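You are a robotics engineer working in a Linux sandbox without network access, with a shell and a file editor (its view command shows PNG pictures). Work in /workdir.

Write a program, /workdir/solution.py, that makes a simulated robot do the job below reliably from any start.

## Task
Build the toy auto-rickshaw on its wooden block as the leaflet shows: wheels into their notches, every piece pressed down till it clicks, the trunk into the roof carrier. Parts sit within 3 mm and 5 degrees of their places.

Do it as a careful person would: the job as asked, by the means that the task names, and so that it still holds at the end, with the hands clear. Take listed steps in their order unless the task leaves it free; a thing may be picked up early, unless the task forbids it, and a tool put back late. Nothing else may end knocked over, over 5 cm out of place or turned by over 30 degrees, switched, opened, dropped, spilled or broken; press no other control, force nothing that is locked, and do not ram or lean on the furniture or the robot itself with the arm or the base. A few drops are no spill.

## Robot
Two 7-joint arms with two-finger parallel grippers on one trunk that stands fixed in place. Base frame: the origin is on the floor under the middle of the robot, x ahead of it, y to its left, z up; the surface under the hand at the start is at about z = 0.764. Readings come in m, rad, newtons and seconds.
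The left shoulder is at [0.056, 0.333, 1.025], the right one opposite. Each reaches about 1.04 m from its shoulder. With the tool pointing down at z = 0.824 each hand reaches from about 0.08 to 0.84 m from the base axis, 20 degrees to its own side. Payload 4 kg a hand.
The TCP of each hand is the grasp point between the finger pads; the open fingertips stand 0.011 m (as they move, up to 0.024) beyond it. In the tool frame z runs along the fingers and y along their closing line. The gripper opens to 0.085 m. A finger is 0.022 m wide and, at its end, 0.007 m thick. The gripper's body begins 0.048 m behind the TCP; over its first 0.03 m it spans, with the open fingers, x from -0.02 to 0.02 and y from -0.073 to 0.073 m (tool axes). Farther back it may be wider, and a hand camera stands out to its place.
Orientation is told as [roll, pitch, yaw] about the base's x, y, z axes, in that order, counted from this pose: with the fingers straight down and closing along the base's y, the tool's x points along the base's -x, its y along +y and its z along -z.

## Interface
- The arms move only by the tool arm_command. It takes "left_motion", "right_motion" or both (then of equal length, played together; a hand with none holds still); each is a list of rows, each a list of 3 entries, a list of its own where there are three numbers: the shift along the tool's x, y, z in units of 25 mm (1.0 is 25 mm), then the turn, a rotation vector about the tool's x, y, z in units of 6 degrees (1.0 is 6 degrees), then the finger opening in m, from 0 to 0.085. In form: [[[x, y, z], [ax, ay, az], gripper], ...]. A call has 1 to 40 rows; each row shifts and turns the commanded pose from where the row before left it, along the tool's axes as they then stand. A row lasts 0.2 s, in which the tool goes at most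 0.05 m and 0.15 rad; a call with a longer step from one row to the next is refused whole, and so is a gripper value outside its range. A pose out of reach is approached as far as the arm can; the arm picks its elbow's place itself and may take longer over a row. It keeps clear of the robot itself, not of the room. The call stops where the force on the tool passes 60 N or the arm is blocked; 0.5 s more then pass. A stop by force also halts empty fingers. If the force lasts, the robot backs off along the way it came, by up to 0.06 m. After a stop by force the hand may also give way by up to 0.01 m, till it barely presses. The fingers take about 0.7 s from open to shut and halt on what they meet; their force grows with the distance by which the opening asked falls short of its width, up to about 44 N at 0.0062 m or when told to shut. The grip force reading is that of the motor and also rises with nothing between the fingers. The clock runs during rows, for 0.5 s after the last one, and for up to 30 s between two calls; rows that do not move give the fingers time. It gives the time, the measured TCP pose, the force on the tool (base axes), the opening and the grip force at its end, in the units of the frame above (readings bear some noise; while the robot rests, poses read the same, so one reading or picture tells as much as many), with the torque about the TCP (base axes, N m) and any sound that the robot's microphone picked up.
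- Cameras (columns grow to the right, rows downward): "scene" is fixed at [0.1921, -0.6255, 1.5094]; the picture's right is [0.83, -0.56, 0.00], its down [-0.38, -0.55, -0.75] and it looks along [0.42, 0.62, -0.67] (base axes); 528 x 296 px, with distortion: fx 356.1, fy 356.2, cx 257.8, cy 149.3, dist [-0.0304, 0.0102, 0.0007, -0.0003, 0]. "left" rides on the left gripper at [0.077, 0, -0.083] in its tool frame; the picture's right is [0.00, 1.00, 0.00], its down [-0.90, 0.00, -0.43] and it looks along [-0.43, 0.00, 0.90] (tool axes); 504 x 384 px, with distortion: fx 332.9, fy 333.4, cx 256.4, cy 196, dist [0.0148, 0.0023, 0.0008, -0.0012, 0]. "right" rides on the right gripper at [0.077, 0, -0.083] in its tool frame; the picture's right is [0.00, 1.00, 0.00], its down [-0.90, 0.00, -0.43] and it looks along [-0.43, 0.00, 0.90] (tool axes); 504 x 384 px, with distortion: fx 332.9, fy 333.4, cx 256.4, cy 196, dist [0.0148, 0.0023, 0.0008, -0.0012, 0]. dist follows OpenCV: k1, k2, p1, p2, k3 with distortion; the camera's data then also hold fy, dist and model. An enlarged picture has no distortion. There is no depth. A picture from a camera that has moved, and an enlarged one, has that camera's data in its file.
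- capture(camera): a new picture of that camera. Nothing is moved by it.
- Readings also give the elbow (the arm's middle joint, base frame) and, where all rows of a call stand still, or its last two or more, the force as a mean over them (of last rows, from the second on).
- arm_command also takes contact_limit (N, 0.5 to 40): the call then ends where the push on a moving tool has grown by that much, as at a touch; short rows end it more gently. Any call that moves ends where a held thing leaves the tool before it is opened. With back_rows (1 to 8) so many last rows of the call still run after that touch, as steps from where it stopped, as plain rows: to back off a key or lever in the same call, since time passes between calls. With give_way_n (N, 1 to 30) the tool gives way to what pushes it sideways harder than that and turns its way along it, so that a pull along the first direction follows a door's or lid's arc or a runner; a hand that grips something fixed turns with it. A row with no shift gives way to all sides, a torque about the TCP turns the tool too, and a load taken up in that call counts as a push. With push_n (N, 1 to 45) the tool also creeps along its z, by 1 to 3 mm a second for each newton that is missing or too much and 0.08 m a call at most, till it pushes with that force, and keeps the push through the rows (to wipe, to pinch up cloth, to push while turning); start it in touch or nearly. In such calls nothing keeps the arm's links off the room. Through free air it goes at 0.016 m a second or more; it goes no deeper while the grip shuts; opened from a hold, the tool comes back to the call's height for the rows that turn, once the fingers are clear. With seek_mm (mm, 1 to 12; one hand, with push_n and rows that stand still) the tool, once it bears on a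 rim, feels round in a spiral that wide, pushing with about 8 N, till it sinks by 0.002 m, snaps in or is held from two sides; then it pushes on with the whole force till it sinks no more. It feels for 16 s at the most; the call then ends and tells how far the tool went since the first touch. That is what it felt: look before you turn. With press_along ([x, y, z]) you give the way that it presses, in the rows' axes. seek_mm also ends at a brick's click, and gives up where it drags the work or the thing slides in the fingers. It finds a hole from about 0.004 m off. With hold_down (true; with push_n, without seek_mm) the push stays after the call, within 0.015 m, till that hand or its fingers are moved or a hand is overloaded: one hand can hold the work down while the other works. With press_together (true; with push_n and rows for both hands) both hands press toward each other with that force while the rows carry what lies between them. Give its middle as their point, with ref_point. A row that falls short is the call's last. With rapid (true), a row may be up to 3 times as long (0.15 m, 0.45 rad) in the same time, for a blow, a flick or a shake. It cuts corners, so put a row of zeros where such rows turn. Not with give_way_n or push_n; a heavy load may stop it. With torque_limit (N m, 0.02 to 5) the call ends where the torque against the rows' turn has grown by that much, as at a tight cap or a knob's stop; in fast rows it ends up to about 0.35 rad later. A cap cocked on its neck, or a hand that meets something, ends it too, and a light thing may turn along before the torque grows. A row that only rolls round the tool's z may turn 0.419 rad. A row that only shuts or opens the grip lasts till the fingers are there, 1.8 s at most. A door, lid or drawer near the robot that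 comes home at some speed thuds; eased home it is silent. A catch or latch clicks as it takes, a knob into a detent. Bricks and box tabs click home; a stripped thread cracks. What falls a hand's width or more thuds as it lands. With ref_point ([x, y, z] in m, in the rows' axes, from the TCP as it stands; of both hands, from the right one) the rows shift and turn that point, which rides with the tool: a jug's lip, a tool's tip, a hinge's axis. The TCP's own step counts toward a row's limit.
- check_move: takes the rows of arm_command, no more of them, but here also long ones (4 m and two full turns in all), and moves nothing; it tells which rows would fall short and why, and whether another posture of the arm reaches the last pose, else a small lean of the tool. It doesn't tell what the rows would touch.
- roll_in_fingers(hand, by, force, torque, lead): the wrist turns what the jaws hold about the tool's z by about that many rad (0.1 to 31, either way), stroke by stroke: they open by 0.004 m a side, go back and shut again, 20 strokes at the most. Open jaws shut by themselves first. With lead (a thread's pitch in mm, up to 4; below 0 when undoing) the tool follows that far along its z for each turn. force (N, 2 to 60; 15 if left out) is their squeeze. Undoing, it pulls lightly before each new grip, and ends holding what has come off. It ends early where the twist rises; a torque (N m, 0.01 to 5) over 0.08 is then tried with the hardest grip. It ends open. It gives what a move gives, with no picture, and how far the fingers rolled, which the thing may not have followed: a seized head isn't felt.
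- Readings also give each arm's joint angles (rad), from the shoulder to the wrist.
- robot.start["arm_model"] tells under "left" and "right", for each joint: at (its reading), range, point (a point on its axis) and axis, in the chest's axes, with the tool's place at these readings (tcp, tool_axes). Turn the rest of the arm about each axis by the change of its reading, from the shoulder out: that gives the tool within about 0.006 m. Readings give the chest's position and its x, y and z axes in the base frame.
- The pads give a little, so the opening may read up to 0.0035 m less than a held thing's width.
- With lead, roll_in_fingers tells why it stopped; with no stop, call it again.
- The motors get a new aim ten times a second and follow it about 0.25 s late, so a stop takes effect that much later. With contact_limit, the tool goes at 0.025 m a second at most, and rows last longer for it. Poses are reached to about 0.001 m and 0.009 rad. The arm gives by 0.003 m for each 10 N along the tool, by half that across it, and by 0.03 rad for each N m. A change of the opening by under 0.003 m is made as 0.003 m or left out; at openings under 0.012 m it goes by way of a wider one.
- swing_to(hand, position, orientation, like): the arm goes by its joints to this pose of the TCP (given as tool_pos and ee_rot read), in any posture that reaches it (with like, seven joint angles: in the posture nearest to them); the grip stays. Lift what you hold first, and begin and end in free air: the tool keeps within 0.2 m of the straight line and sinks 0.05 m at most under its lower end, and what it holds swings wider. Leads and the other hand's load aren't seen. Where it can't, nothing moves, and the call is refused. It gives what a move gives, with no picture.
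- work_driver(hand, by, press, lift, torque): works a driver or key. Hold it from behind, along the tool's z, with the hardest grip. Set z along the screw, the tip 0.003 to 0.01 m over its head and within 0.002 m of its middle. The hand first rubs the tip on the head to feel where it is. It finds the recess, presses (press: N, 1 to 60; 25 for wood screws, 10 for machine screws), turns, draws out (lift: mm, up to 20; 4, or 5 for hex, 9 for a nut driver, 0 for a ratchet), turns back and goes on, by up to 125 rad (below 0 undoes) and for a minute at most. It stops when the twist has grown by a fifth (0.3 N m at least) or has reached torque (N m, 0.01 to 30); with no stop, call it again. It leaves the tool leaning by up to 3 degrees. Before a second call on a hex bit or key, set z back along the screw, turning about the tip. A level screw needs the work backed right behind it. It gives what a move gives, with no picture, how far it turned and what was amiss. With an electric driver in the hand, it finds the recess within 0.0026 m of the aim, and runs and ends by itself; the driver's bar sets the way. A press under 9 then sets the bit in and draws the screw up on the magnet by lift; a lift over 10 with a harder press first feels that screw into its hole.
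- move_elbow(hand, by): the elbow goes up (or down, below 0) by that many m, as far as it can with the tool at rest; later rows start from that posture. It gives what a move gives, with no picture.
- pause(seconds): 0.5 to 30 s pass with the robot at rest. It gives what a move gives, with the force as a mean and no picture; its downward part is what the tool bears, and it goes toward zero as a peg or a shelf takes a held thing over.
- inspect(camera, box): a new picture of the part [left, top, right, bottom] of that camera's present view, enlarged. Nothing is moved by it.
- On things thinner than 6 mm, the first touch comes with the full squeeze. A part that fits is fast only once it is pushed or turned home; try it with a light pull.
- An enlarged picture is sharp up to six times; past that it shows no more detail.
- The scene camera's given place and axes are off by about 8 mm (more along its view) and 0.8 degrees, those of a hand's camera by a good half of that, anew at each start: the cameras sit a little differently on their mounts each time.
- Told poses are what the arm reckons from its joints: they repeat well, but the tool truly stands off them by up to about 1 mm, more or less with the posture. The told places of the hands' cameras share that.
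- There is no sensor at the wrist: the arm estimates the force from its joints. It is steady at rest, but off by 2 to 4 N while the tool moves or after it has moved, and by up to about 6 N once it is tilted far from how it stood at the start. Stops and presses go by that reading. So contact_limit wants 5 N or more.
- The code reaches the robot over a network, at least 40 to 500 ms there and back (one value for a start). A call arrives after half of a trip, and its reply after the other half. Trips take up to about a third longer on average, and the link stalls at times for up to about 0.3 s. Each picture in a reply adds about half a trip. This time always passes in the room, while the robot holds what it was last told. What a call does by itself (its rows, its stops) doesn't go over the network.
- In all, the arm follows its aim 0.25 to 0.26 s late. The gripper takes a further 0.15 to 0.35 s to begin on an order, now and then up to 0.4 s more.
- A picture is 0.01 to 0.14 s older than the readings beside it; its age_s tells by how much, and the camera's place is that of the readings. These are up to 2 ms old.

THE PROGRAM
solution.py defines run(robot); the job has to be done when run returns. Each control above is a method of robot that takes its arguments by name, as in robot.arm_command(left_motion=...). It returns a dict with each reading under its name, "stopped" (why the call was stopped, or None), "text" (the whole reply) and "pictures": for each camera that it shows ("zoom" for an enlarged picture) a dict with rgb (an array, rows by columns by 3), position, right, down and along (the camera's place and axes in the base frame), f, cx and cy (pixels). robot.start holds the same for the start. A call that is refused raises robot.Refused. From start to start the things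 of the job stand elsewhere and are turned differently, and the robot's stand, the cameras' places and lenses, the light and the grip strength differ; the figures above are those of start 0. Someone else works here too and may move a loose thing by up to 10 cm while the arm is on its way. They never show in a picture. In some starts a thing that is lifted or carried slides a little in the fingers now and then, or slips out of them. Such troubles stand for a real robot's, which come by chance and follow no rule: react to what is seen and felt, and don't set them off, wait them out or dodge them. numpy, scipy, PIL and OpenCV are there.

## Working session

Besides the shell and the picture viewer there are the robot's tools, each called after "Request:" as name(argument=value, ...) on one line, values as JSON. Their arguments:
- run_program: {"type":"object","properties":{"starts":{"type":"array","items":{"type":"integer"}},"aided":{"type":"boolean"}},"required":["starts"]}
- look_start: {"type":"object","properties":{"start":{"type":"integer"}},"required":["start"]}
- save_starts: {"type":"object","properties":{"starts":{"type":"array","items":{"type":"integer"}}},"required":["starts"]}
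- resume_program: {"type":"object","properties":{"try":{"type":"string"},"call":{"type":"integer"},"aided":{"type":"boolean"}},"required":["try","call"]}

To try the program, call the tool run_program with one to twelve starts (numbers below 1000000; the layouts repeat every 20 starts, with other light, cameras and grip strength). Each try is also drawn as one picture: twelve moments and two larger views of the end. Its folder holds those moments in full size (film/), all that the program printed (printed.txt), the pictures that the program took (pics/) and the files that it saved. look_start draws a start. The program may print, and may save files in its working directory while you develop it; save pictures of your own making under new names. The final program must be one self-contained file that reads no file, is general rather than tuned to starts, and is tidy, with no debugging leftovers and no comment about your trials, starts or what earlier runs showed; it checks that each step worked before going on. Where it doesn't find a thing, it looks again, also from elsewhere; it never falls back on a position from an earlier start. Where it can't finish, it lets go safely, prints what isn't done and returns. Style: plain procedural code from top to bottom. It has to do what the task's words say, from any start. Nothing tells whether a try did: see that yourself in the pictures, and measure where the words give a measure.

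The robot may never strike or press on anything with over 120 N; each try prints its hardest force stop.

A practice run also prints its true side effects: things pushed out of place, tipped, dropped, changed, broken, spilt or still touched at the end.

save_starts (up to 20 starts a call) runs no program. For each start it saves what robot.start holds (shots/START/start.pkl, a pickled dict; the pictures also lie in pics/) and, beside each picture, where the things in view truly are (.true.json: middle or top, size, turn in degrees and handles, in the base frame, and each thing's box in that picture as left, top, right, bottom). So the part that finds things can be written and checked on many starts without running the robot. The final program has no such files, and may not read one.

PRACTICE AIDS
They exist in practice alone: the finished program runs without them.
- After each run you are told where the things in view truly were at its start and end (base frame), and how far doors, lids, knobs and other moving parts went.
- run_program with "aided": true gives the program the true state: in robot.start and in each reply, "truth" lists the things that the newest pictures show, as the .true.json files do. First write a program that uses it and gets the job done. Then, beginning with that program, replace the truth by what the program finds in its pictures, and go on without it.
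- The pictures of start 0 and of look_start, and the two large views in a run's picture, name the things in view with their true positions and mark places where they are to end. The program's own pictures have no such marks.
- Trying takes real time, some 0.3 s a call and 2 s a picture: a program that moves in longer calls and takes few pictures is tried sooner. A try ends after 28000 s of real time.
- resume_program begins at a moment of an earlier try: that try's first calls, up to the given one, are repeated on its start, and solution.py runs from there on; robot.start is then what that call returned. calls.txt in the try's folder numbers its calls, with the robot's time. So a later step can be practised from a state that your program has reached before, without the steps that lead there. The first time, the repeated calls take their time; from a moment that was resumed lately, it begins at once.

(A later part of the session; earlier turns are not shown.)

```bash
cd /workdir && cat src/0_head.py src/a_geo.py src/b_models.py
```

```text
"""Builds the toy auto-rickshaw on its wooden block, piece by piece in the leaflet's order.

Every piece is known by a small model of convex solids. The hand cameras find the pieces by fitting these models to
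their pictures; a planner chooses hand and grasp, if need be with a stop on the board for a new grip; each piece is
pushed home till it clicks and is then checked by sight.
"""

import functools
import itertools

import cv2
import numpy as np
from scipy.ndimage import gaussian_filter
from scipy.optimize import least_squares
from scipy.spatial import ConvexHull
from scipy.spatial.transform import Rotation

# ---------------------------------------------------------------- rigid motions

EX, EY, EZ = np.eye(3)
MM = 0.001


def unit(v):
    return v / np.maximum(np.linalg.norm(v, axis=-1, keepdims=True), 1e-12)


def rotation(vector):
    return Rotation.from_rotvec(vector).as_matrix()


def rotation_vector(R):
    return Rotation.from_matrix(R).as_rotvec()


def about(axis, degrees):
    return rotation(np.multiply.outer(np.radians(degrees), axis))


def turn_between(a, b):
    """Rotation vector of the shortest turn that takes direction a to direction b."""
    axis = np.cross(a, b)
    sine = np.linalg.norm(axis)
    if sine < 1e-9:
        axis = np.cross(a, EX if abs(a[0]) < 0.9 else EY)
    return unit(axis) * np.arctan2(sine, a @ b)


def rigid(R=np.eye(3), p=(0, 0, 0)):
    T = np.eye(4)
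    T[:3, :3], T[:3, 3] = R, p
    return T


def offset(x, y, z):
    """A shift given in millimetres."""
    return rigid(p=np.array([x, y, z]) * MM)


def inverse(T):
    return rigid(T[:3, :3].T, -T[:3, :3].T @ T[:3, 3])


def carry(T, points):
    return points @ T[:3, :3].T + T[:3, 3]


def shifted(T, vector):
    return rigid(T[:3, :3], T[:3, 3] + vector)


def nudged(T, step, pivot):
    """T shifted by step[:3] and turned by step[3:] about the pivot."""
    R = rotation(step[3:])
    return rigid(R, pivot + step[:3] - R @ pivot) @ T


def angle_between(A, B):
    return np.degrees(np.arccos(np.clip((np.trace(A[:3, :3].T @ B[:3, :3]) - 1) / 2, -1, 1)))


def sphere_points(count):
    k = np.arange(count) + 0.5
    z, a = 1 - 2 * k / count, k * np.pi * (3 - np.sqrt(5))
    return np.stack([np.sqrt(1 - z * z) * np.cos(a), np.sqrt(1 - z * z) * np.sin(a), z], 1)


# ---------------------------------------------------------------- shapes made of convex solids (given in mm)

COLOURS = ["green", "black", "red", "yellow", "blue", "white", "grey", "tan", "chrome", "wood", "walnut", "paper"]


def solid(points, colour, radius=0.0):
    """The convex hull of the points, grown by a radius that rounds its edges."""
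    points = np.array(points, float) * MM
    hull = ConvexHull(points)
    planes, face = np.unique(np.round(hull.equations, 7) + 0.0, axis=0, return_inverse=True)
    edges = []
    for i, corners in enumerate(hull.simplices):
        for k, j in enumerate(hull.neighbors[i]):
            a, b = planes[face[i], :3], planes[face[j], :3]
            if i < j and a @ b < 0.99999:
                edges.append([*points[np.delete(corners, k)], a, b])
    return dict(planes=planes, edges=np.array(edges), corners=points[hull.vertices], colour=COLOURS.index(colour),
                radius=radius * MM, facets=points[hull.simplices], facet_normals=hull.equations[:, :3])


def span(extent):
    """A (from, to) pair stays as it is; a single number is a width about zero."""
    return (-extent / 2, extent / 2) if np.isscalar(extent) else tuple(sorted(extent))


def box(x, y, z, colour, radius=0.0):
    sides = [(low + radius, high - radius) for low, high in map(span, (x, y, z))]
    return solid(list(itertools.product(*sides)), colour, radius)


def prism(outline, y, colour):
    """An outline in x and z, drawn out along y."""
    return solid([(x, side, z) for x, z in outline for side in span(y)], colour)


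def turned(axis, profile, colour, centre=(0, 0, 0), sides=24):
    """A solid of revolution; the profile lists (place on the axis, radius)."""
    a = np.arange(sides) * 2 * np.pi / sides
    grow = 2 / (1 + np.cos(np.pi / sides))
    rings = [np.stack([np.full(sides, h), grow * r * np.cos(a), grow * r * np.sin(a)], 1) for h, r in profile]
    return solid(np.roll(np.vstack(rings), axis, 1) + centre, colour)


def peg(x, y, colour):
    """The peg with a chamfered tip under a part's origin."""
    return solid([(i * (x / 2 - c), j * (y / 2 - c), z) for z, c in ((0, 0), (-6.1, 0), (-7.3, 1.2))
                  for i in (-1, 1) for j in (-1, 1)], colour)


def mouth(centre, x, y, axis=2):
    """The rim of a rectangular opening in a face whose outward normal is +axis."""
    u, v, n = np.roll(np.eye(3), 2 - axis, 1)
    c = np.array(centre) * MM
    return [[c + (s * a * p - b * q) * MM / 2, c + (s * a * p + b * q) * MM / 2, n, -s * a]
            for a, p, b, q in ((u, x, v, y), (v, y, u, x)) for s in (-1, 1)]


def depth_outside(shape, points):
    """For each point and solid: how far the point lies outside the solid's planes (below 0: inside)."""
    planes = shape["planes"]
    return np.maximum.reduceat(points @ planes[:, :3].T + planes[:, 3], shape["first"], axis=-1)


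def build_shape(solids, rims=(), pitch=2.0):
    """Joins solids into a shape with sample points on its outer edges and on its skin."""
    planes = [s["planes"] - [0, 0, 0, s["radius"]] for s in solids]
    shape = dict(planes=np.vstack(planes), first=np.cumsum([0] + [len(p) for p in planes[:-1]]),
                 radii=np.array([s["radius"] for s in solids]), colours=np.array([s["colour"] for s in solids]))
    shape["plane_radii"] = np.repeat(shape["radii"], [len(p) for p in planes])
    shape["outlines"] = [np.unique(np.vstack([s["corners"] + s["radius"] * d for d in (EX, EY, EZ, -EX, -EY, -EZ)]), axis=0)
                         for s in solids]
    corners = np.vstack(shape["outlines"])
    shape["hull"] = corners[ConvexHull(corners).vertices]
    shape["bounds"] = np.array([corners.min(0), corners.max(0)])
    shape["middle"] = shape["bounds"].mean(0)
    shape["reach"] = np.linalg.norm(corners - shape["middle"], axis=1).max()

    rows = []
    groups = [(s["edges"], s["radius"], s["colour"], 0) for s in solids] + [(rims, 0.0, solids[0]["colour"], 1)]
    for edges, radius, colour, is_rim in groups:
        for a, b, n1, n2 in edges:
            length = np.linalg.norm(b - a)
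            count = max(1, int(length / (pitch * MM)))
            if length > 1.4 * MM:
                rows += [[*(a + (b - a) * (k + 0.5) / count), *((b - a) / length), *n1, *n2, radius, colour, is_rim]
                         for k in range(count)]
    rows = np.array(rows)
    p, along, n1, n2 = np.split(rows[:, :12], 4, axis=1)
    radius, colour, is_rim = rows[:, 12], rows[:, 13].astype(int), rows[:, 14] > 0
    outer = p + unit(n1 + n2) * radius[:, None]
    keep = depth_outside(shape, outer).min(1) > -0.1 * MM - 0.3 * radius
    shape["probes"] = np.vstack([corners, outer[keep & ~is_rim]])
    covered = np.ones(len(p), bool)
    for n, other in ((n1, n2), (n2, n1)):
        beyond = unit(other - n * (other * n).sum(1, keepdims=True)) * 0.4 * MM
        under = depth_outside(shape, p + beyond - n * 0.1 * MM) < 0
        open_above = depth_outside(shape, p + beyond + n * 0.1 * MM).min(1) > 0
        seam = (under & (shape["colours"] == colour[:, None])).any(1) & open_above & ((n * other).sum(1) < 0.9)
        keep &= ~seam | (radius > 0)
        covered &= depth_outside(shape, p - beyond + n * 0.1 * MM).min(1) < 0
    keep = (keep & (~covered | (radius > 0))) | is_rim
    shape["edge"] = dict(p=p[keep], along=along[keep], n1=n1[keep], n2=n2[keep], radius=radius[keep],
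                         colour=colour[keep], rim=is_rim[keep], sharp=(n1 * n2).sum(1)[keep] < 0.85)

    random = np.random.default_rng(0)
    skin = []
    for s in solids:
        a, b, c = s["facets"].transpose(1, 0, 2)
        area = np.linalg.norm(np.cross(b - a, c - a), axis=1) / 2
        pick = random.choice(len(area), int(area.sum() / (pitch * MM) ** 2) + 1, p=area / area.sum())
        w = random.dirichlet(np.ones(3), len(pick))
        n = s["facet_normals"][pick]
        skin.append(np.c_[(s["facets"][pick] * w[:, :, None]).sum(1) + n * s["radius"], n, np.full(len(n), s["colour"])])
    skin = random.permutation(np.vstack(skin))
    skin = skin[depth_outside(shape, skin[:, :3] + skin[:, 3:6] * 0.2 * MM).min(1) > 0]
    shape["skin"] = dict(p=skin[:, :3], n=skin[:, 3:6], colour=skin[:, 6].astype(int), lot=random.random(len(skin)),
                         area=(pitch * MM) ** 2)
    return shape


def hidden(shape, eye, points, shrink=0.25 * MM):
    """Which of the points the shape hides from the eye (all in the shape's own axes)."""
    normals = shape["planes"][:, :3].astype(np.float32)
    at_eye = (normals @ eye + shape["planes"][:, 3] + shrink + 0.45 * shape["plane_radii"]).astype(np.float32)
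    slope = (points - eye).astype(np.float32) @ normals.T
    slope[slope == 0] = 1e-12
    t = -at_eye / slope
    enter = np.maximum.reduceat(np.where(slope < 0, t, 0), shape["first"], axis=1)
    leave = np.minimum.reduceat(np.where(slope > 0, t, 1), shape["first"], axis=1)
    return (enter < leave).any(1)


def visible_edges(shape, eye):
    """The edge samples seen from the eye: points, directions, outward normals, colours, outline flags."""
    e = shape["edge"]
    sight = eye - e["p"]
    front1, front2 = (e["n1"] * sight).sum(1) > 0, (e["n2"] * sight).sum(1) > 0
    outline = (front1 != front2) & ~e["rim"]
    use = np.flatnonzero(np.where(e["rim"], front1, outline | (front1 & front2 & e["sharp"])))
    mean = unit(e["n1"][use] + e["n2"][use])
    out = unit(np.cross(e["along"][use], sight[use]))
    out *= np.where((out * mean).sum(1, keepdims=True) < 0, -1, 1)
    p = e["p"][use] + np.where(outline[use, None], out, mean) * e["radius"][use, None]
    seen = ~hidden(shape, eye, p)
    use = use[seen]
    return dict(p=p[seen], along=e["along"][use], out=out[seen], colour=e["colour"][use], outline=outline[use],
                soft=~outline[use] & (e["radius"][use] > 1.2 * MM))


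def visible_skin(shape, eye, count):
    """Skin samples spread evenly over what the eye sees of the shape, their colours and the area seen."""
    s = shape["skin"]
    facing = np.flatnonzero((unit(eye - s["p"]) * s["n"]).sum(1) > s["lot"])
    tried = facing[:2 * count]
    use = tried[~hidden(shape, eye, s["p"][tried])]
    return s["p"][use[:count]], s["colour"][use[:count]], len(facing) * len(use) / max(len(tried), 1) * s["area"]


def clearance(shape, T, others, limit):
    """The least gap between the shape and the other (shape, pose) things, looked at up to the limit only."""
    gap = limit
    middle = carry(T, shape["middle"])
    for other, U in others:
        local = (middle - U[:3, 3]) @ U[:3, :3]
        if np.linalg.norm(local - np.clip(local, *other["bounds"])) > shape["reach"] + limit:
            continue
        between = inverse(U) @ T
        for body, points in ((other, carry(between, shape["probes"])),
                             (shape, carry(inverse(between), other["probes"]))):
            near = ((points > body["bounds"][0] - limit) & (points < body["bounds"][1] + limit)).all(1)
            if near.any():
                gap = min(gap, depth_outside(body, points[near]).min())
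    return gap
# ---------------------------------------------------------------- the kit
# Vehicle axes: x forward, z up, origin in the mouth of the frame's main socket. A piece's origin is its peg's root.

def pair(make):
    return [make(-1), make(1)]


def frame_model():
    solids = [box((-50, 55), 72, (-16, 0), "grey"), box((-125.3, -117.3), 54, (-16, 0), "grey"),
              box((55, 77), 40, (-16, 0), "grey")]
    for back, notch, front, inner, outer in ((-125.3, -85.3, -50, 27, 36), (77, 105.2, 118.2, 9, 18)):
        for y in ((inner, outer), (-inner, -outer)):
            solids.append(box((back, front), y, (-16, -8), "grey"))
            solids += [prism([(end, -8), (end, 0), (notch + s * 5.2, 0), (notch + s * 3.8, -2), (notch + s * 3.8, -8)],
                             y, "grey") for end, s in ((back, -1), (front, 1))]
    return solids, mouth((0, 0, 0), 40.8, 24.8) + mouth((66, 0, 0), 10.8, 22.8)


def tyre(y):
    return [turned(1, [(y - 7.5, 22), (y - 4.5, 24.9), (y + 4.5, 24.9), (y + 7.5, 22)], "black", sides=28),
            turned(1, [(y - 7.8, 15), (y + 7.8, 15)], "yellow", sides=20)]


def axle_model():
    return tyre(-45.5) + tyre(45.5) + [turned(1, [(-45, 3.5), (45, 3.5)], "chrome", sides=12)], []


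def wheel_model():
    return tyre(0) + [turned(1, [(-17, 3.5), (17, 3.5)], "chrome", sides=12)], []


def floor_model():
    sockets = [(-115, 0, 10.6, 40.6), (-76, 0, 24.6, 30.6), (7, 0, 16.6, 22.6), (30, 0, 8.6, 8.6),
               (46.5, 0, 9.6, 40.6), (-8, 48, 60.6, 4.6), (-8, -48, 60.6, 4.6)]
    return ([box((-55, 55), 110, (0, 9), "green"), box((-125, -55), 74, (0, 9), "green"),
             box((-17, -9), 55.6, (6, 43.2), "green", 1.9), peg(40, 24, "green")],
            [rim for x, y, length, width in sockets for rim in mouth((x, y, 9), length, width)])


def mudguard_model():
    cheek = [(8, 0), (43.4, 0), (57.6, 19.7), (57.6, 21), (46, 25), (8, 25)]
    return ([box((-11, 46), 35.7, (25, 35), "green"), box((-11, 8), 35.7, (0, 25), "green"), peg(10, 22, "green"),
             prism([(46, 35), (59, 30.5), (66.4, 19.6), (64.2, 17.8), (46, 25)], 35.7, "green"),
             *pair(lambda s: prism(cheek, (s * 17.85, s * 13.85), "green"))], mouth((30, 0, 35), 10.6, 10.6))


def headlamp_model():
    return [turned(0, [(-11.1, 5.9), (-4.1, 10.8), (8.2, 10.8)], "chrome", (0, 0, 13.9)),
            turned(0, [(8.2, 10), (10.6, 7.6), (12, 2)], "yellow", (0, 0, 13.9)),
            box(14, 14, (0, 6), "grey", 0.6), peg(10, 10, "chrome")], []


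def driver_seat_model():
    return [box(24, 33.8, (0, 24), "tan", 4), peg(16, 22, "tan")], []


def passenger_seat_model():
    return [box((-22.8, 18.8), 67.4, (0, 21.7), "red", 3.6), box((-22.8, -12.2), 67.4, (17, 55.7), "red", 3.6),
            peg(24, 30, "red")], []


def handlebar_model():
    return [box(10.2, 10.8, (0, 51), "black", 0.6), turned(1, [(-17, 4.1), (17, 4.1)], "black", (0, 0, 53), 16),
            peg(8, 8, "black"), *pair(lambda s: turned(1, [(s * 17, 5.1), (s * 33, 5.1)], "red", (0, 0, 53), 16))], []


def shell_model():
    return ([box(20, 109.8, (51, 89.2), "black"), box(20, 109.8, (17, 51), "green"), box(20, 73, (0, 17), "green"),
             peg(10, 40, "green"), box((-10.6, -9), 60.5, (60, 80), "white"), box((-10.6, -9), 106, (42, 47), "yellow"),
             *pair(lambda s: box((-11, -9), (s * 36, s * 50), (24, 32), "red")),
             *pair(lambda s: box((10, 56.4), (s * 50.4, s * 54.7), (17, 51), "green")),
             *pair(lambda s: prism([(10, 51), (42.4, 51), (27, 88.8), (10, 88.8)], (s * 50.4, s * 54.7), "black"))],
            mouth((0, 0, 89.2), 10.6, 36.8))


def cowl_model():
    return ([box(17, 83.9, (40, 49), "green"), box(17, 83.9, (0, 42.5), "green", 2.2), peg(9, 40, "green"),
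             box((7, 8.9), 80, (32.5, 38), "yellow"),
             *pair(lambda s: box((7, 9), (s * 28, s * 38), (20, 28), "yellow"))], mouth((0, 0, 49), 4.6, 48.6))


def windscreen_model():
    return [box(6, 82, (0, 5.8), "black"), box(6, 82, (35, 39.8), "black"), peg(4, 48, "black"),
            *pair(lambda s: box(6, (s * 35, s * 41), (5.8, 35), "black"))], []


def door_model():
    return [box(85.7, 5, (0, 80.8), "green"), peg(60, 4, "green"), box(85, 5.8, (21.8, 26.8), "yellow")], []


def canopy_model():
    visor = [(152, 11.6), (166.6, 8.9), (175.3, 0.4), (173.9, -2.3), (152, 4.6)]
    return [box((-13.6, 153), 114, (0, 11.6), "black", 0.4), prism(visor, 109.6, "black"), peg(10, 36, "black"),
            box((106, 115.6), 43.7, (8, 32.5), "yellow", 2.6)], mouth((48.4, 0, 11.6), 24.6, 20.6)


def carrier_model():
    return [box(68, 54, (0, 3.8), "white"), peg(24, 20, "white"),
            *pair(lambda s: box((s * 28, s * 34), 54, (3.8, 13.3), "white")),
            *pair(lambda s: box(56, (s * 20, s * 27), (3.8, 13.3), "white"))], []


def trunk_model():
    return [box(54, 37.6, (0.3, 25.7), "blue", 1.6),
            *pair(lambda s: box((s * 13.7, s * 16.3), 38.4, (0, 26), "yellow", 1))], []


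BOARD_TOP, TRAY_TOP, TABLE_TOP = -33, -25, -41


def board_model():
    fittings = [((-410, -155), (-109.5, 196.5), TRAY_TOP), ((160, 400), (-109.5, 196.5), TRAY_TOP),
                ((105, 160), (97, 153), TRAY_TOP), ((-88, -81.5), (88, 201), -28), ((-49, -42.5), (88, 201), -28),
                ((2.5, 9.5), (124.5, 168), -28), ((41, 48), (124.5, 168), -28), ((7.5, 43), (127.5, 136.5), -20.7),
                ((7.5, 43), (154, 165), -20.7), ((-57.7, 62.2), 87.5, -17), ((-125.4, -114.5), 69, -17),
                ((-135.6, -125.5), 59, -11), *pair(lambda s: ((-50, 62.2), (s * 36.3, s * 43.8), -11)),
                *pair(lambda s: ((56, 62.2), (s * 21, s * 36.3), -11))]
    return [box((-424, 415), (-119, 210), (TABLE_TOP, BOARD_TOP), "wood"),
            *[box(x, y, (BOARD_TOP, top), "walnut") for x, y, top in fittings]], []


def leaflet_model():
    """The sheet as if it lay flat, its lower edge along x."""
    cells = [mouth((x, y, 0), 101.6, 88.4) for x in (-152.4, -50.8, 50.8, 152.4) for y in (51.2, 139.6, 228)]
    return [box(423, (-1, 299), (-4, 0), "paper")], [rim for cell in cells for rim in cell]


HALF_TURN = [np.eye(4), rigid(about(EZ, 180))]
ROLLING = [rigid(about(EZ, flip) @ about(EY, spin)) for flip in (0, 180) for spin in range(0, 360, 15)]


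def piece(model, place, pocket, pinches, twins=(np.eye(4),), clicks=True):
    """place and pocket: where the origin goes and where the board keeps it. twins: turns that leave it the same.

    A pinch is (closing axis, x range, y range, z range): a box whose two faces across that axis the pads may hold."""
    return dict(model=model, place=offset(*place), pocket=offset(*pocket), pinches=pinches, twins=twins, clicks=clicks)


DOOR_PINCHES = [(1, 85, 5, (0, 81)), (2, (32, 43), 5, (0, 81)), (2, (-43, -32), 5, (0, 81))]
KIT = {
    "rear axle": piece(axle_model, (-85.3, 0, -4.5), (-65.3, 145, -8),
                       [(0, 7, 60, 2), (1, 34, (38, 53), 34), (0, 50, (41, 50), 2)], ROLLING, False),
    "front wheel": piece(wheel_model, (105.2, 0, -4.5), (25, 145, -8),
                         [(1, 20, 15.4, (6, 21)), (0, 50, 9, 2)], ROLLING, False),
    "floor": piece(floor_model, (0, 0, 0), (-240, -50, TRAY_TOP),
                   [(0, (-17, -9), 52, (9, 41)), (1, (-16, -10), 55.6, (9, 41)), (1, (-125, -55), 74, (0, 9)),
                    (1, 40, 24, (-6, 0)), (2, 110, 110, (0, 9))]),
    "mudguard": piece(mudguard_model, (66, 0, 0), (-193, 145, TRAY_TOP),
                      [(1, (-11, 46), 35.7, (0, 35)), (2, (8, 43), 35.7, (0, 35)), (2, 8, 20, (-7.3, 35))]),
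    "headlamp": piece(headlamp_model, (96, 0, 35), (-185, 65, TRAY_TOP),
                      [(1, (-4, 8), 21.6, (13, 15)), (0, (-11.1, 12), 6, (11, 17)), (1, 13, 14, (0, 4))]),
    "driver seat": piece(driver_seat_model, (7, 0, 9), (-295, 65, TRAY_TOP),
                         [(0, 24, 26, (4, 20)), (1, 16, 33.8, (4, 20)), (2, 14, 20, (-7.3, 24))], HALF_TURN),
    "passenger seat": piece(passenger_seat_model, (-76, 0, 9), (-375, 65, TRAY_TOP),
                            [(0, (-22.8, -12.2), 60, (23, 52)), (1, (-19, 15), 67.4, (4, 18)),
                             (1, (-19, -16), 67.4, (18, 52)), (0, (-22.8, 18.8), 60, (4, 18)),
                             *pair(lambda s: (2, (-10, 15), (s * 16, s * 30), (0, 21.7)))]),
    "handlebar": piece(handlebar_model, (30, 0, 9), (-240, 65, TRAY_TOP),
                       [(0, 10.2, 10, (0, 54)), (1, 9, 10.8, (0, 47)), (1, 7, 66, (50, 56))], HALF_TURN),
    "rear shell": piece(shell_model, (-115, 0, 9), (341, 125, TRAY_TOP),
                        [(0, (-10.3, 10), 100, (17, 89)), (0, 20, 73, (0, 17)), (1, 20, 73, (0, 17)),
                         *pair(lambda s: (1, (12, 56), (s * 50.4, s * 54.7), (17, 51))),
                         *pair(lambda s: (2, (12, 26), (s * 50.4, s * 54.7), (17, 88.8)))]),
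    "cowl": piece(cowl_model, (46.5, 0, 9), (280, 125, TRAY_TOP),
                  [(0, (-8.5, 8.7), 82, (2, 49)), (2, 8, 38, (-7.3, 49)),
                   *pair(lambda s: (2, 14, (s * 22, s * 41), (0, 49)))]),
    "windscreen": piece(windscreen_model, (46.5, 0, 58), (230, 125, TRAY_TOP),
                        [(0, 6, 82, (35, 39.8)), (2, 3, 46, (-7.3, 39.8)),
                         *pair(lambda s: (0, 6, (s * 35, s * 41), (0, 39.8)))], HALF_TURN),
    "right door": piece(door_model, (-8, -48, 9), (-355, 130, TRAY_TOP), DOOR_PINCHES, HALF_TURN),
    "left door": piece(door_model, (-8, 48, 9), (-355, 170, TRAY_TOP), DOOR_PINCHES, HALF_TURN),
    "canopy": piece(canopy_model, (-115, 0, 98.2), (196.5, -50, TRAY_TOP),
                    [(0, (106, 115.6), 38, (12, 30)), (1, (108, 113.6), 43.7, (12, 30)), (0, 10, 36, (-6, 0)),
                     (2, (-13, 152), 114, (0, 11.6))]),
    "roof carrier": piece(carrier_model, (-66.6, 0, 109.8), (130, 125, TRAY_TOP),
                          [(1, 68, 54, (0, 13.3)), (0, 68, 54, (0, 13.3))], HALF_TURN),
    "trunk": piece(trunk_model, (-66.6, 0, 113.6), (375, 45, TRAY_TOP),
                   [(1, 50, 37.8, (2, 24)), (0, 54, 34, (2, 24)), (2, 50, 34, (0, 26))], HALF_TURN, False),
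}


@functools.cache
def shape_of(model, pitch=2.0):
    return build_shape(*model(), pitch=pitch)


# ---------------------------------------------------------------- the gripper (tool axes)

PAD_WIDTH, PAD_LENGTH, WIDEST = 22, 37.5, 85


def fingertip(opening):
    """How far the fingertips stand beyond the TCP; they swing forward as they shut (mm)."""
    return np.sqrt(57.5 ** 2 - (opening / 2 - 5.7) ** 2) - 33


def open_pads_model():
    tip = fingertip(WIDEST)
    outline = [(s * (7.4 + 3.6 * np.cos(a)), tip - 3.6 + 3.6 * np.sin(a)) for s in (-1, 1) for a in np.radians([0, 30, 60, 90])]
    outline += pair(lambda s: (s * PAD_WIDTH / 2, tip - PAD_LENGTH))
    return [*pair(lambda s: prism(outline, (s * 42.7, s * 44.5), "black")),
            *pair(lambda s: prism(outline, (s * 44.5, s * 49.7), "grey"))], []


@functools.cache
def finger_shape(opening):
    y, tip = opening / 2, fingertip(opening)

    def link(outline, width, s):
        return solid([(x, s * out, z) for out, z in outline for x in span(width)], "black")

    solids = []
    for s in (-1, 1):
        solids += [box(PAD_WIDTH, (s * y, s * (y + 7)), (tip - PAD_LENGTH, tip), "black"),
                   box(15, (s * (y + 7), s * (y + 13.5)), (tip - PAD_LENGTH, tip - 6), "black"),
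                   link([(y, tip - 37.5), (y + 14, tip - 35), (y + 31, tip - 38), (y + 33, tip - 56), (y - 3, tip - 56)],
                        28, s),
                   link([(y - 3, tip - 54), (y + 33, tip - 54), (67, -62), (69, -93), (6, -93), (6, -70)], 39, s)]
    return build_shape(solids, pitch=3.0)


def wrist_model():
    palm = [(x, s * y, z) for x in (-17, 17) for s in (-1, 1) for y, z in ((20, -45), (42, -76), (42, -95))]
    return [solid(palm, "black"), turned(2, [(-78, 22), (-95, 39), (-150, 39)], "black", sides=8),
            turned(2, [(-150, 48), (-350, 48)], "black", sides=8), box((-54, -30), 54, (-122, -82), "black"),
            prism([(30, -125), (30, -100), (58, -84), (80, -74), (98, -104), (76, -118)], 34, "black")], []


def hand_shapes(opening):
    return finger_shape(round(opening)), shape_of(wrist_model, 8.0)
```

```bash
cd /workdir && cat src/c_edge.py src/d_arm.py src/e_cam.py
```

```text
# ---------------------------------------------------------------- fitting a shape's edges to pictures

def make_view(picture, camera=None):
    """A picture with its camera's pose, as brightness and two colour differences on a log scale."""
    r, g, b = cv2.split(np.log(cv2.GaussianBlur(picture["rgb"].astype(np.float32), (0, 0), 0.7) + 14))
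    return dict(T=camera, f=picture["f"], c=np.array([picture["cx"], picture["cy"]]), rgb=picture["rgb"],
                size=np.array(r.shape[::-1]), image=cv2.merge([(r + g + b) / 3, 1.5 * (r - g), 1.2 * ((r + g) / 2 - b)]))


def project(view, points):
    q = (points - view["T"][:3, 3]) @ view["T"][:3, :3]
    depth = np.maximum(q[..., 2], 0.01)
    return view["c"] + view["f"] * q[..., :2] / depth[..., None], depth


def sample(image, pixels):
    flat = pixels.reshape(len(pixels), -1, 2).astype(np.float32)
    return cv2.remap(image, flat, None, cv2.INTER_LINEAR, borderMode=cv2.BORDER_REPLICATE).reshape(
        pixels.shape[:-1] + image.shape[2:])


def silhouette(view, things):
    """A mask of the pixels that the (shape, pose) things cover."""
    mask = np.zeros(view["size"][::-1], np.uint8)
    for shape, T in things:
        for corners in shape["outlines"]:
            pixels, depth = project(view, carry(T, corners))
            if depth.min() > 0.01:
                cv2.fillConvexPoly(mask, cv2.convexHull(np.round(pixels).astype(np.int32)), 1)
    return mask


def in_sight(view, points, blockers):
    """Which points lie in the picture and behind none of the (shape, pose) blockers."""
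    pixels, depth = project(view, points)
    seen = ((pixels > 3) & (pixels < view["size"] - 4)).all(1) & (depth > 0.03)
    eye = view["T"][:3, 3]
    for shape, T in [*blockers, *view.get("blockers", ())]:
        if not seen.any():
            break
        middle, sight = carry(T, shape["middle"]) - eye, points - eye
        reach = np.clip(sight @ middle / (sight * sight).sum(1), 0, 1)
        near = np.flatnonzero(seen & (np.linalg.norm(sight * reach[:, None] - middle, axis=1) < shape["reach"]))
        if len(near):
            back = inverse(T)
            seen[near] = ~hidden(shape, carry(back, eye), carry(back, points[near]), shape.get("shrink", 0.4 * MM))
    return seen


def edges_in_view(shape, T, view, blockers, most=500):
    edges = visible_edges(shape, carry(inverse(T), view["T"][:3, 3]))
    use = np.flatnonzero(in_sight(view, carry(T, edges["p"]), blockers)) if len(edges["p"]) else np.zeros(0, int)
    use = use[np.linspace(0, len(use) - 1, min(most, len(use))).astype(int)]
    return {key: value[use] for key, value in edges.items()}


def measure_edges(edges, T, view, window):
    """Looks across each edge sample for the picture's edge, up to window metres off.

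    Gives the samples in the world, the directions across them, the distances found and their strengths."""
    points = carry(T, edges["p"])
    pixels, depth = project(view, points)
    scale = view["f"] / depth
    along = project(view, points + edges["along"] @ T[:3, :3].T * MM)[0] - pixels
    length = np.linalg.norm(along, axis=1) / (scale * MM)
    along = unit(along)
    across = along[:, ::-1] * [1, -1]
    outward = project(view, points + edges["out"] @ T[:3, :3].T * MM)[0] - pixels
    across *= np.where((across * outward).sum(1, keepdims=True) < 0, -1, 1)

    reach = max(3.0, window * np.median(scale))
    stride = max(1.0, reach / 14)
    half = int(np.ceil(reach / stride)) + 1
    steps = np.arange(-half - 1, half + 2) * stride
    spread = np.array([-1, -0.5, 0, 0.5, 1]) * max(1.2, 0.7 * MM * np.median(scale))
    grid = pixels[:, None, None] + steps[:, None, None] * across[:, None, None] + spread[:, None] * along[:, None, None]
    profile = sample(view["image"], grid).mean(2)
    slope = np.linalg.norm(profile[:, 2:] - profile[:, :-2], axis=2)
    middle, before, after = slope[:, 1:-1], slope[:, :-2], slope[:, 2:]
    merit = middle / (middle + 0.12) * ((middle >= before) & (middle >= after))
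    best = (merit * np.exp(-0.5 * (steps[2:-2] / (0.6 * reach)) ** 2)).argmax(1)
    rows = np.arange(len(points))
    m, b, a = middle[rows, best], before[rows, best], after[rows, best]
    found = steps[2:-2][best] + stride * np.clip((a - b) / np.maximum(2 * (2 * m - a - b), 1e-6), -0.5, 0.5)
    strength = np.clip(m / 0.10 - 0.25, 0, 1) * (merit[rows, best] > 0) * np.clip(length * 2 - 0.3, 0, 1)

    ray = (pixels - view["c"]) / view["f"]
    normal = np.c_[across, -(across * ray).sum(1)] @ view["T"][:3, :3].T
    return points, normal, found / scale, strength * np.where(edges["soft"], 0.15, 1.0), scale


def refine_pose(shape, T, views, blockers=(), windows=(4, 4, 3, 2, 1.5, 1, 1), stiffness=None):
    """Moves the shape till its edges lie on the pictures' edges. A stiffness matrix ties it to where it began."""
    start = T
    for k, window in enumerate(windows):
        if k % 2 == 0:
            seen = [(view, edges_in_view(shape, T, view, blockers)) for view in views]
            seen = [(view, edges) for view, edges in seen if len(edges["p"]) > 5]
        if not seen:
            break
        found = [measure_edges(edges, T, view, window * MM) for view, edges in seen]
        points, normal, gap, strength, scale = map(np.concatenate, zip(*found))
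        pivot = carry(T, shape["middle"])
        J = np.c_[normal, np.cross(points - pivot, normal)]
        tolerance = np.maximum(0.25 * window * MM, 0.5 / scale)
        damping = np.diag([1.0] * 3 + [shape["reach"] ** 2] * 3) * 0.3 / np.median(tolerance) ** 2
        drift = np.r_[pivot - carry(start, shape["middle"]), rotation_vector(T[:3, :3] @ start[:3, :3].T)]
        tie = np.zeros((6, 6)) if stiffness is None else stiffness
        step = np.zeros(6)
        for softness in (2.0, 1.4, 1.0):
            weight = strength / ((softness * tolerance) ** 2 + (gap - J @ step) ** 2) ** 2 * (softness * tolerance) ** 2
            step = np.linalg.solve(J.T @ (J * weight[:, None]) + damping + tie, J.T @ (gap * weight) - tie @ drift)
        T = nudged(T, step, pivot)
    return T
# ---------------------------------------------------------------- the arms

HANDS = ("left", "right")
SIDE = {"left": 1, "right": -1}
JOINT_SIGNS = {"left": np.array([-1, 1, 1, 1, 1, 1, 1]), "right": np.array([1, 1, -1, 1, -1, 1, -1])}
JOINT_LIMITS = np.array([3.054, 2.199, 3.054, 2.53, 3.054, 2.042, 3.054])
UPPER_ARM, FOREARM, WRIST_TO_TCP = 0.4208, 0.3143, 0.3095
POINTING_DOWN = np.diag([-1.0, 1.0, -1.0])


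def shoulder(hand):
    return np.array([0.06, 0.33 * SIDE[hand], 1.025])


def hinge(axis, angle):
    """Rotation matrices about the y (1) or z (2) axis."""
    R = np.zeros(np.shape(angle) + (3, 3))
    i, j = (axis + 1) % 3, (axis + 2) % 3
    R[..., axis, axis] = 1
    R[..., i, i] = R[..., j, j] = np.cos(angle)
    R[..., j, i] = np.sin(angle)
    R[..., i, j] = -R[..., j, i]
    return R


def tool_at(hand, joints):
    a = joints * JOINT_SIGNS[hand]
    upper = hinge(2, a[0]) @ hinge(1, a[1])
    fore = upper @ hinge(2, a[2]) @ hinge(1, a[3])
    R = fore @ hinge(2, a[4]) @ hinge(1, a[5]) @ hinge(2, a[6] + np.pi)
    return rigid(R, shoulder(hand) + UPPER_ARM * upper[:, 2] + FOREARM * fore[:, 2] + WRIST_TO_TCP * R[:, 2])


def postures(hand, tools):
    """For each tool pose the easiest elbow-up joint angles and their strain, which is infinite out of reach."""
    tools = np.reshape(tools, (-1, 4, 4))
    wrist = tools[:, :3, 3] - WRIST_TO_TCP * tools[:, :3, 2] - shoulder(hand)
    distance = np.linalg.norm(wrist, axis=1)
    slack = UPPER_ARM + FOREARM - distance
    axis = unit(wrist)
    along = np.minimum((UPPER_ARM ** 2 - FOREARM ** 2 + distance ** 2) / (2 * distance), UPPER_ARM - 1e-4)
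    up = unit(EZ - axis * axis[:, 2:])
    swivel = np.radians(np.arange(-45, 46, 15))
    out = np.cos(swivel)[:, None] * up[:, None] + np.sin(swivel)[:, None] * np.cross(axis, up)[:, None]
    elbow = (along[:, None] * axis)[:, None] + np.sqrt(UPPER_ARM ** 2 - along ** 2)[:, None, None] * out

    def angles_of(v):
        return np.arctan2(v[..., 1], v[..., 0]), np.arctan2(np.hypot(v[..., 0], v[..., 1]), v[..., 2])

    a1, a2 = angles_of(elbow)
    R = hinge(2, a1) @ hinge(1, a2)
    a3, a4 = angles_of(np.einsum("nsji,nsj->nsi", R, wrist[:, None] - elbow))
    rest = (R @ hinge(2, a3) @ hinge(1, a4)).swapaxes(2, 3) @ tools[:, None, :3, :3]
    a5, a6 = angles_of(rest[..., 2])
    joints = np.stack([a1, a2, a3, a4, a5, a6, np.arctan2(-rest[..., 2, 1], rest[..., 2, 0])], -1) * JOINT_SIGNS[hand]
    margin = np.minimum((JOINT_LIMITS - np.abs(joints)).min(2), a6)
    strain = np.where(margin > 0.15, 1.5 * swivel ** 2 + 10 * np.maximum(0, 0.5 - margin) ** 2, np.inf)
    strain += np.where(slack > 0.008, (np.maximum(0, 0.04 - slack) / 0.03) ** 2, np.inf)[:, None]
    best = strain.argmin(1)
    return joints[np.arange(len(tools)), best], strain.min(1)


def take_reading(job, reply):
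    for hand in HANDS:
        arm = job[hand]
        R = Rotation.from_euler("xyz", reply[hand + "_ee_rot"]).as_matrix() @ POINTING_DOWN
        arm["reading"] = arm["tool"] = rigid(R, reply[hand + "_tool_pos"])
        arm["joints"] = np.array(reply[hand + "_joint angles"])
        arm["force"] = np.array(reply[hand + "_wrist_force"])
        arm["width"] = reply[hand + "_gripper_width"] / MM
    job["clicks"] += "heard: snap" in reply.get("text", "")
    return reply


def rows_along(poses, opening, stride):
    """arm_command rows from the first pose through the others, in steps no longer than the stride."""
    rows = []
    for A, B in zip(poses, poses[1:]):
        step = inverse(A) @ B
        shift, turn = step[:3, 3], rotation_vector(step[:3, :3])
        count = max(1, int(np.ceil(max(np.linalg.norm(shift) / stride, np.linalg.norm(turn) / 0.145))))
        for k in range(count):
            rows.append([(rotation(turn * k / count).T @ shift / count / 0.025).tolist(),
                         (np.degrees(turn) / count / 6).tolist(), opening * MM])
    return rows


def move(job, hand, poses, stride=0.045, rest=0, **options):
    """Takes the tool from where it is through the poses; gives None or why it stopped."""
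    arm = job[hand]
    rows = rows_along([arm["tool"], *poses], arm["opening"], stride)
    rows += [[[0, 0, 0], [0, 0, 0], arm["opening"] * MM]] * rest
    for first in range(0, len(rows), 40):
        reply = take_reading(job, job["robot"].arm_command(**{hand + "_motion": rows[first:first + 40]}, **options))
        if reply["stopped"]:
            return reply["stopped"]
    return None


def set_opening(job, hand, opening):
    job[hand]["opening"] = opening
    return move(job, hand, [], rest=1)


def hand_clearance(tool, opening, things, limit, load=None):
    """The least gap between the things and a hand, with the (shape, pose in the tool) that it carries."""
    gap = min(clearance(shape, tool, things, limit) for shape in hand_shapes(opening))
    return gap if load is None else min(gap, clearance(load[0], tool @ load[1], things, limit))


def joint_path(hand, start, joints, goal):
    """Tool poses, a row apart, on the way that the joints take from a posture to that of the goal."""
    end = postures(hand, goal)[0][0]
    fine = [tool_at(hand, joints + (end - joints) * s) for s in np.linspace(0, 1, 41)]
    first, last = inverse(fine[0]) @ start, inverse(fine[-1]) @ goal
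    steps = [max(np.linalg.norm(B[:3, 3] - A[:3, 3]) / 0.043, np.radians(angle_between(A, B)) / 0.135)
             for A, B in zip(fine, fine[1:])]
    progress = np.r_[0, np.cumsum(steps)]
    path = []
    for s in np.interp(np.linspace(0, progress[-1], int(progress[-1]) + 2)[1:], progress, np.linspace(0, 1, 41)):
        turn = (1 - s) * rotation_vector(first[:3, :3]) + s * rotation_vector(last[:3, :3])
        blend = rigid(rotation(turn), (1 - s) * first[:3, 3] + s * last[:3, 3])
        path.append(tool_at(hand, joints + (end - joints) * s) @ blend)
    return path[:-1] + [goal]


def raised(hand, tool, height):
    """The tool lifted to the height and drawn in toward the shoulder as far as reach demands."""
    inward = unit((shoulder(hand) - tool[:3, 3]) * [1, 1, 0])
    options = [shifted(tool, EZ * max(0, height - tool[2, 3]) + inward * d) for d in np.arange(0, 0.21, 0.02)]
    usable = np.flatnonzero(postures(hand, options)[1] < np.inf)
    return options[usable[0]] if len(usable) else tool


def between(A, B, stride):
    """Poses from A (left out) to B on a straight line."""
    count = max(1, int(np.ceil(np.linalg.norm(B[:3, 3] - A[:3, 3]) / stride)))
    turn = rotation_vector(B[:3, :3] @ A[:3, :3].T)
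    return [rigid(rotation(turn * s) @ A[:3, :3], A[:3, 3] + s * (B[:3, 3] - A[:3, 3]))
            for s in np.arange(1, count + 1) / count]


def find_path(job, hand, goal):
    """The lowest way to the goal that keeps hand and load well clear of everything, or None."""
    arm, things = job[hand], obstacles(job)
    load = (job["shapes"][arm["holds"]], arm["grip"]) if arm["holds"] else None
    start = arm["tool"]

    def gap_at(tool, limit):
        return hand_clearance(tool, arm["opening"], things, limit, load)

    least = min(gap_at(start, 0.01), gap_at(goal, 0.01)) - MM
    for height in np.r_[0, job["table"] + np.arange(0.12, 0.45, 0.04)]:
        top, over = raised(hand, start, height), raised(hand, goal, height)
        rise = [top] if np.linalg.norm(top - start) > 1e-9 else []
        sink = [goal] if np.linalg.norm(over - goal) > 1e-9 else []
        joints = arm["joints"] + np.subtract(*postures(hand, [top, start])[0])
        sweep = joint_path(hand, top, joints, over)
        away = [min(np.linalg.norm(T[:3, 3] - end[:3, 3]) for end in (start, goal)) for T in sweep]
        if (all(gap_at(T, 0.03) > min(0.025, least + 0.3 * d) for T, d in zip(sweep, away))
                and all(gap_at(T, 0.01) > min(least, 0.006)
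                        for T in between(start, top, 0.015) + between(over, goal, 0.015))):
            return rise + sweep + sink
    return None


def travel(job, hand, goal, rest=1):
    """Takes the hand through free air to the goal; tells whether it got there."""
    other = HANDS[1 - HANDS.index(hand)]
    if not job[other]["parked"]:
        park(job, other)
    job[hand]["parked"] = False
    for _ in range(3):
        path = find_path(job, hand, goal)
        if path is None:
            return False
        stopped = move(job, hand, path, rest=rest)
        tool = job[hand]["tool"]
        if np.linalg.norm(tool[:3, 3] - goal[:3, 3]) < 0.005 and angle_between(tool, goal) < 2:
            return True
        if stopped and job[hand]["holds"] and not still_held(job, hand):
            return False
    return False


def park(job, hand):
    """Puts the hand up at its own side, out of the way of the other."""
    options = [rigid(about(EZ, yaw) @ POINTING_DOWN, (0.36, 0.44 * SIDE[hand], job["table"] + 0.33))
               for yaw in range(0, 360, 30)]
    joints, strain = postures(hand, options)
    path = find_path(job, hand, options[np.argmin(strain + 0.1 * np.abs(joints[:, 6] - 0.6 * job[hand]["joints"][6]))])
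    job[hand]["parked"] = path is not None and move(job, hand, path) is None
# ---------------------------------------------------------------- the hand cameras

CAMERA_PLACE = np.array([0.077, 0, -0.083])


def camera_pose(picture):
    axes = Rotation.from_matrix(np.array([picture["right"], picture["down"], picture["along"]]).T)
    return rigid(axes.as_matrix(), picture["position"])


def steady_tool(arm, told):
    """The tool's pose as the camera's told pose gives it, which is steadier than the reading."""
    return shifted(told, -arm["told_offset"]) @ inverse(arm["told_mount"])


def place_view(arm, view):
    tool = steady_tool(arm, view["told"])
    view["T"] = tool @ arm["mount"]
    view["blockers"] = [(dict(finger_shape(round(view["width"])), shrink=-1.0 * MM), tool)]
    view["free"] = cv2.erode(1 - silhouette(view, view["blockers"]), np.ones((7, 7)))


def take_picture(job, hand, points=None, margin=0.01):
    """A picture of the camera's whole view, or enlarged to show the points with a margin round them."""
    arm = job[hand]
    lens = arm["lens"]
    corners = np.array([[0, 0], lens["size"]])
    if points is not None:
        pixels, depth = project(dict(lens, T=arm["tool"] @ arm["mount"]), points)
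        low, high = np.clip([pixels.min(0), pixels.max(0)], *corners)
        share = ((high - low + 2 * margin * lens["f"] / depth.mean()) / lens["size"]).max()
        half = lens["size"] * np.clip(share, 1 / 6, 1) / 2
        middle = np.clip((low + high) / 2, half, lens["size"] - half)
        corners = np.array([middle - half, middle + half])
    return enlarge(job, hand, corners)


def enlarge(job, hand, corners):
    arm = job[hand]
    picture = job["robot"].inspect(camera=hand, box=np.round(corners).astype(int).ravel().tolist())["pictures"]["zoom"]
    told = camera_pose(picture)
    arm["pairs"].append((arm["reading"], told))
    view = dict(make_view(picture), hand=hand, told=told, width=np.clip(arm["width"], 0, WIDEST))
    arm["tool"] = steady_tool(arm, told)
    place_view(arm, view)
    return view


def match_told_poses(arm):
    """Finds how the camera's told pose follows from the tool's reading: by its mount and a fixed shift."""
    pairs = arm["pairs"]
    turn = Rotation.from_matrix([(inverse(tool) @ told)[:3, :3] for tool, told in pairs]).mean().as_matrix()
    arm["told_mount"] = rigid(turn, CAMERA_PLACE)
    arm["told_offset"] = np.mean([told[:3, 3] - carry(tool, CAMERA_PLACE) for tool, told in pairs], 0)


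def viewpoints(job, hand, target, sight, distance):
    """Reachable tool poses that look at the target along the line of sight, with their postures and strains."""
    mount = job[hand]["mount"]
    sight = unit(np.array(sight, float))
    aim = rotation(turn_between(mount[:3, :3] @ unit(np.array([0, -0.17, 1])), sight))
    tools = np.array([rigid(R, target - sight * distance - R @ mount[:3, 3])
                      for R in about(sight, np.arange(0, 360, 20)) @ aim])
    joints, strain = postures(hand, tools)
    strain += np.where(tools[:, 2, 2] < -0.55, 1 + tools[:, 2, 2], np.inf)
    return tools[strain < np.inf], joints[strain < np.inf], strain[strain < np.inf]


def go_to_viewpoint(job, hand, target, sight, distance):
    tools, joints, strain = viewpoints(job, hand, target, sight, distance)
    effort = strain + 0.25 * np.abs(joints[:, 6] - job[hand]["joints"][6])
    things = obstacles(job)
    for tool in tools[np.argsort(effort)][:6]:
        if hand_clearance(tool, job[hand]["opening"], things, 0.02) >= 0.02 and travel(job, hand, tool, rest=2):
            return True
    return False
```

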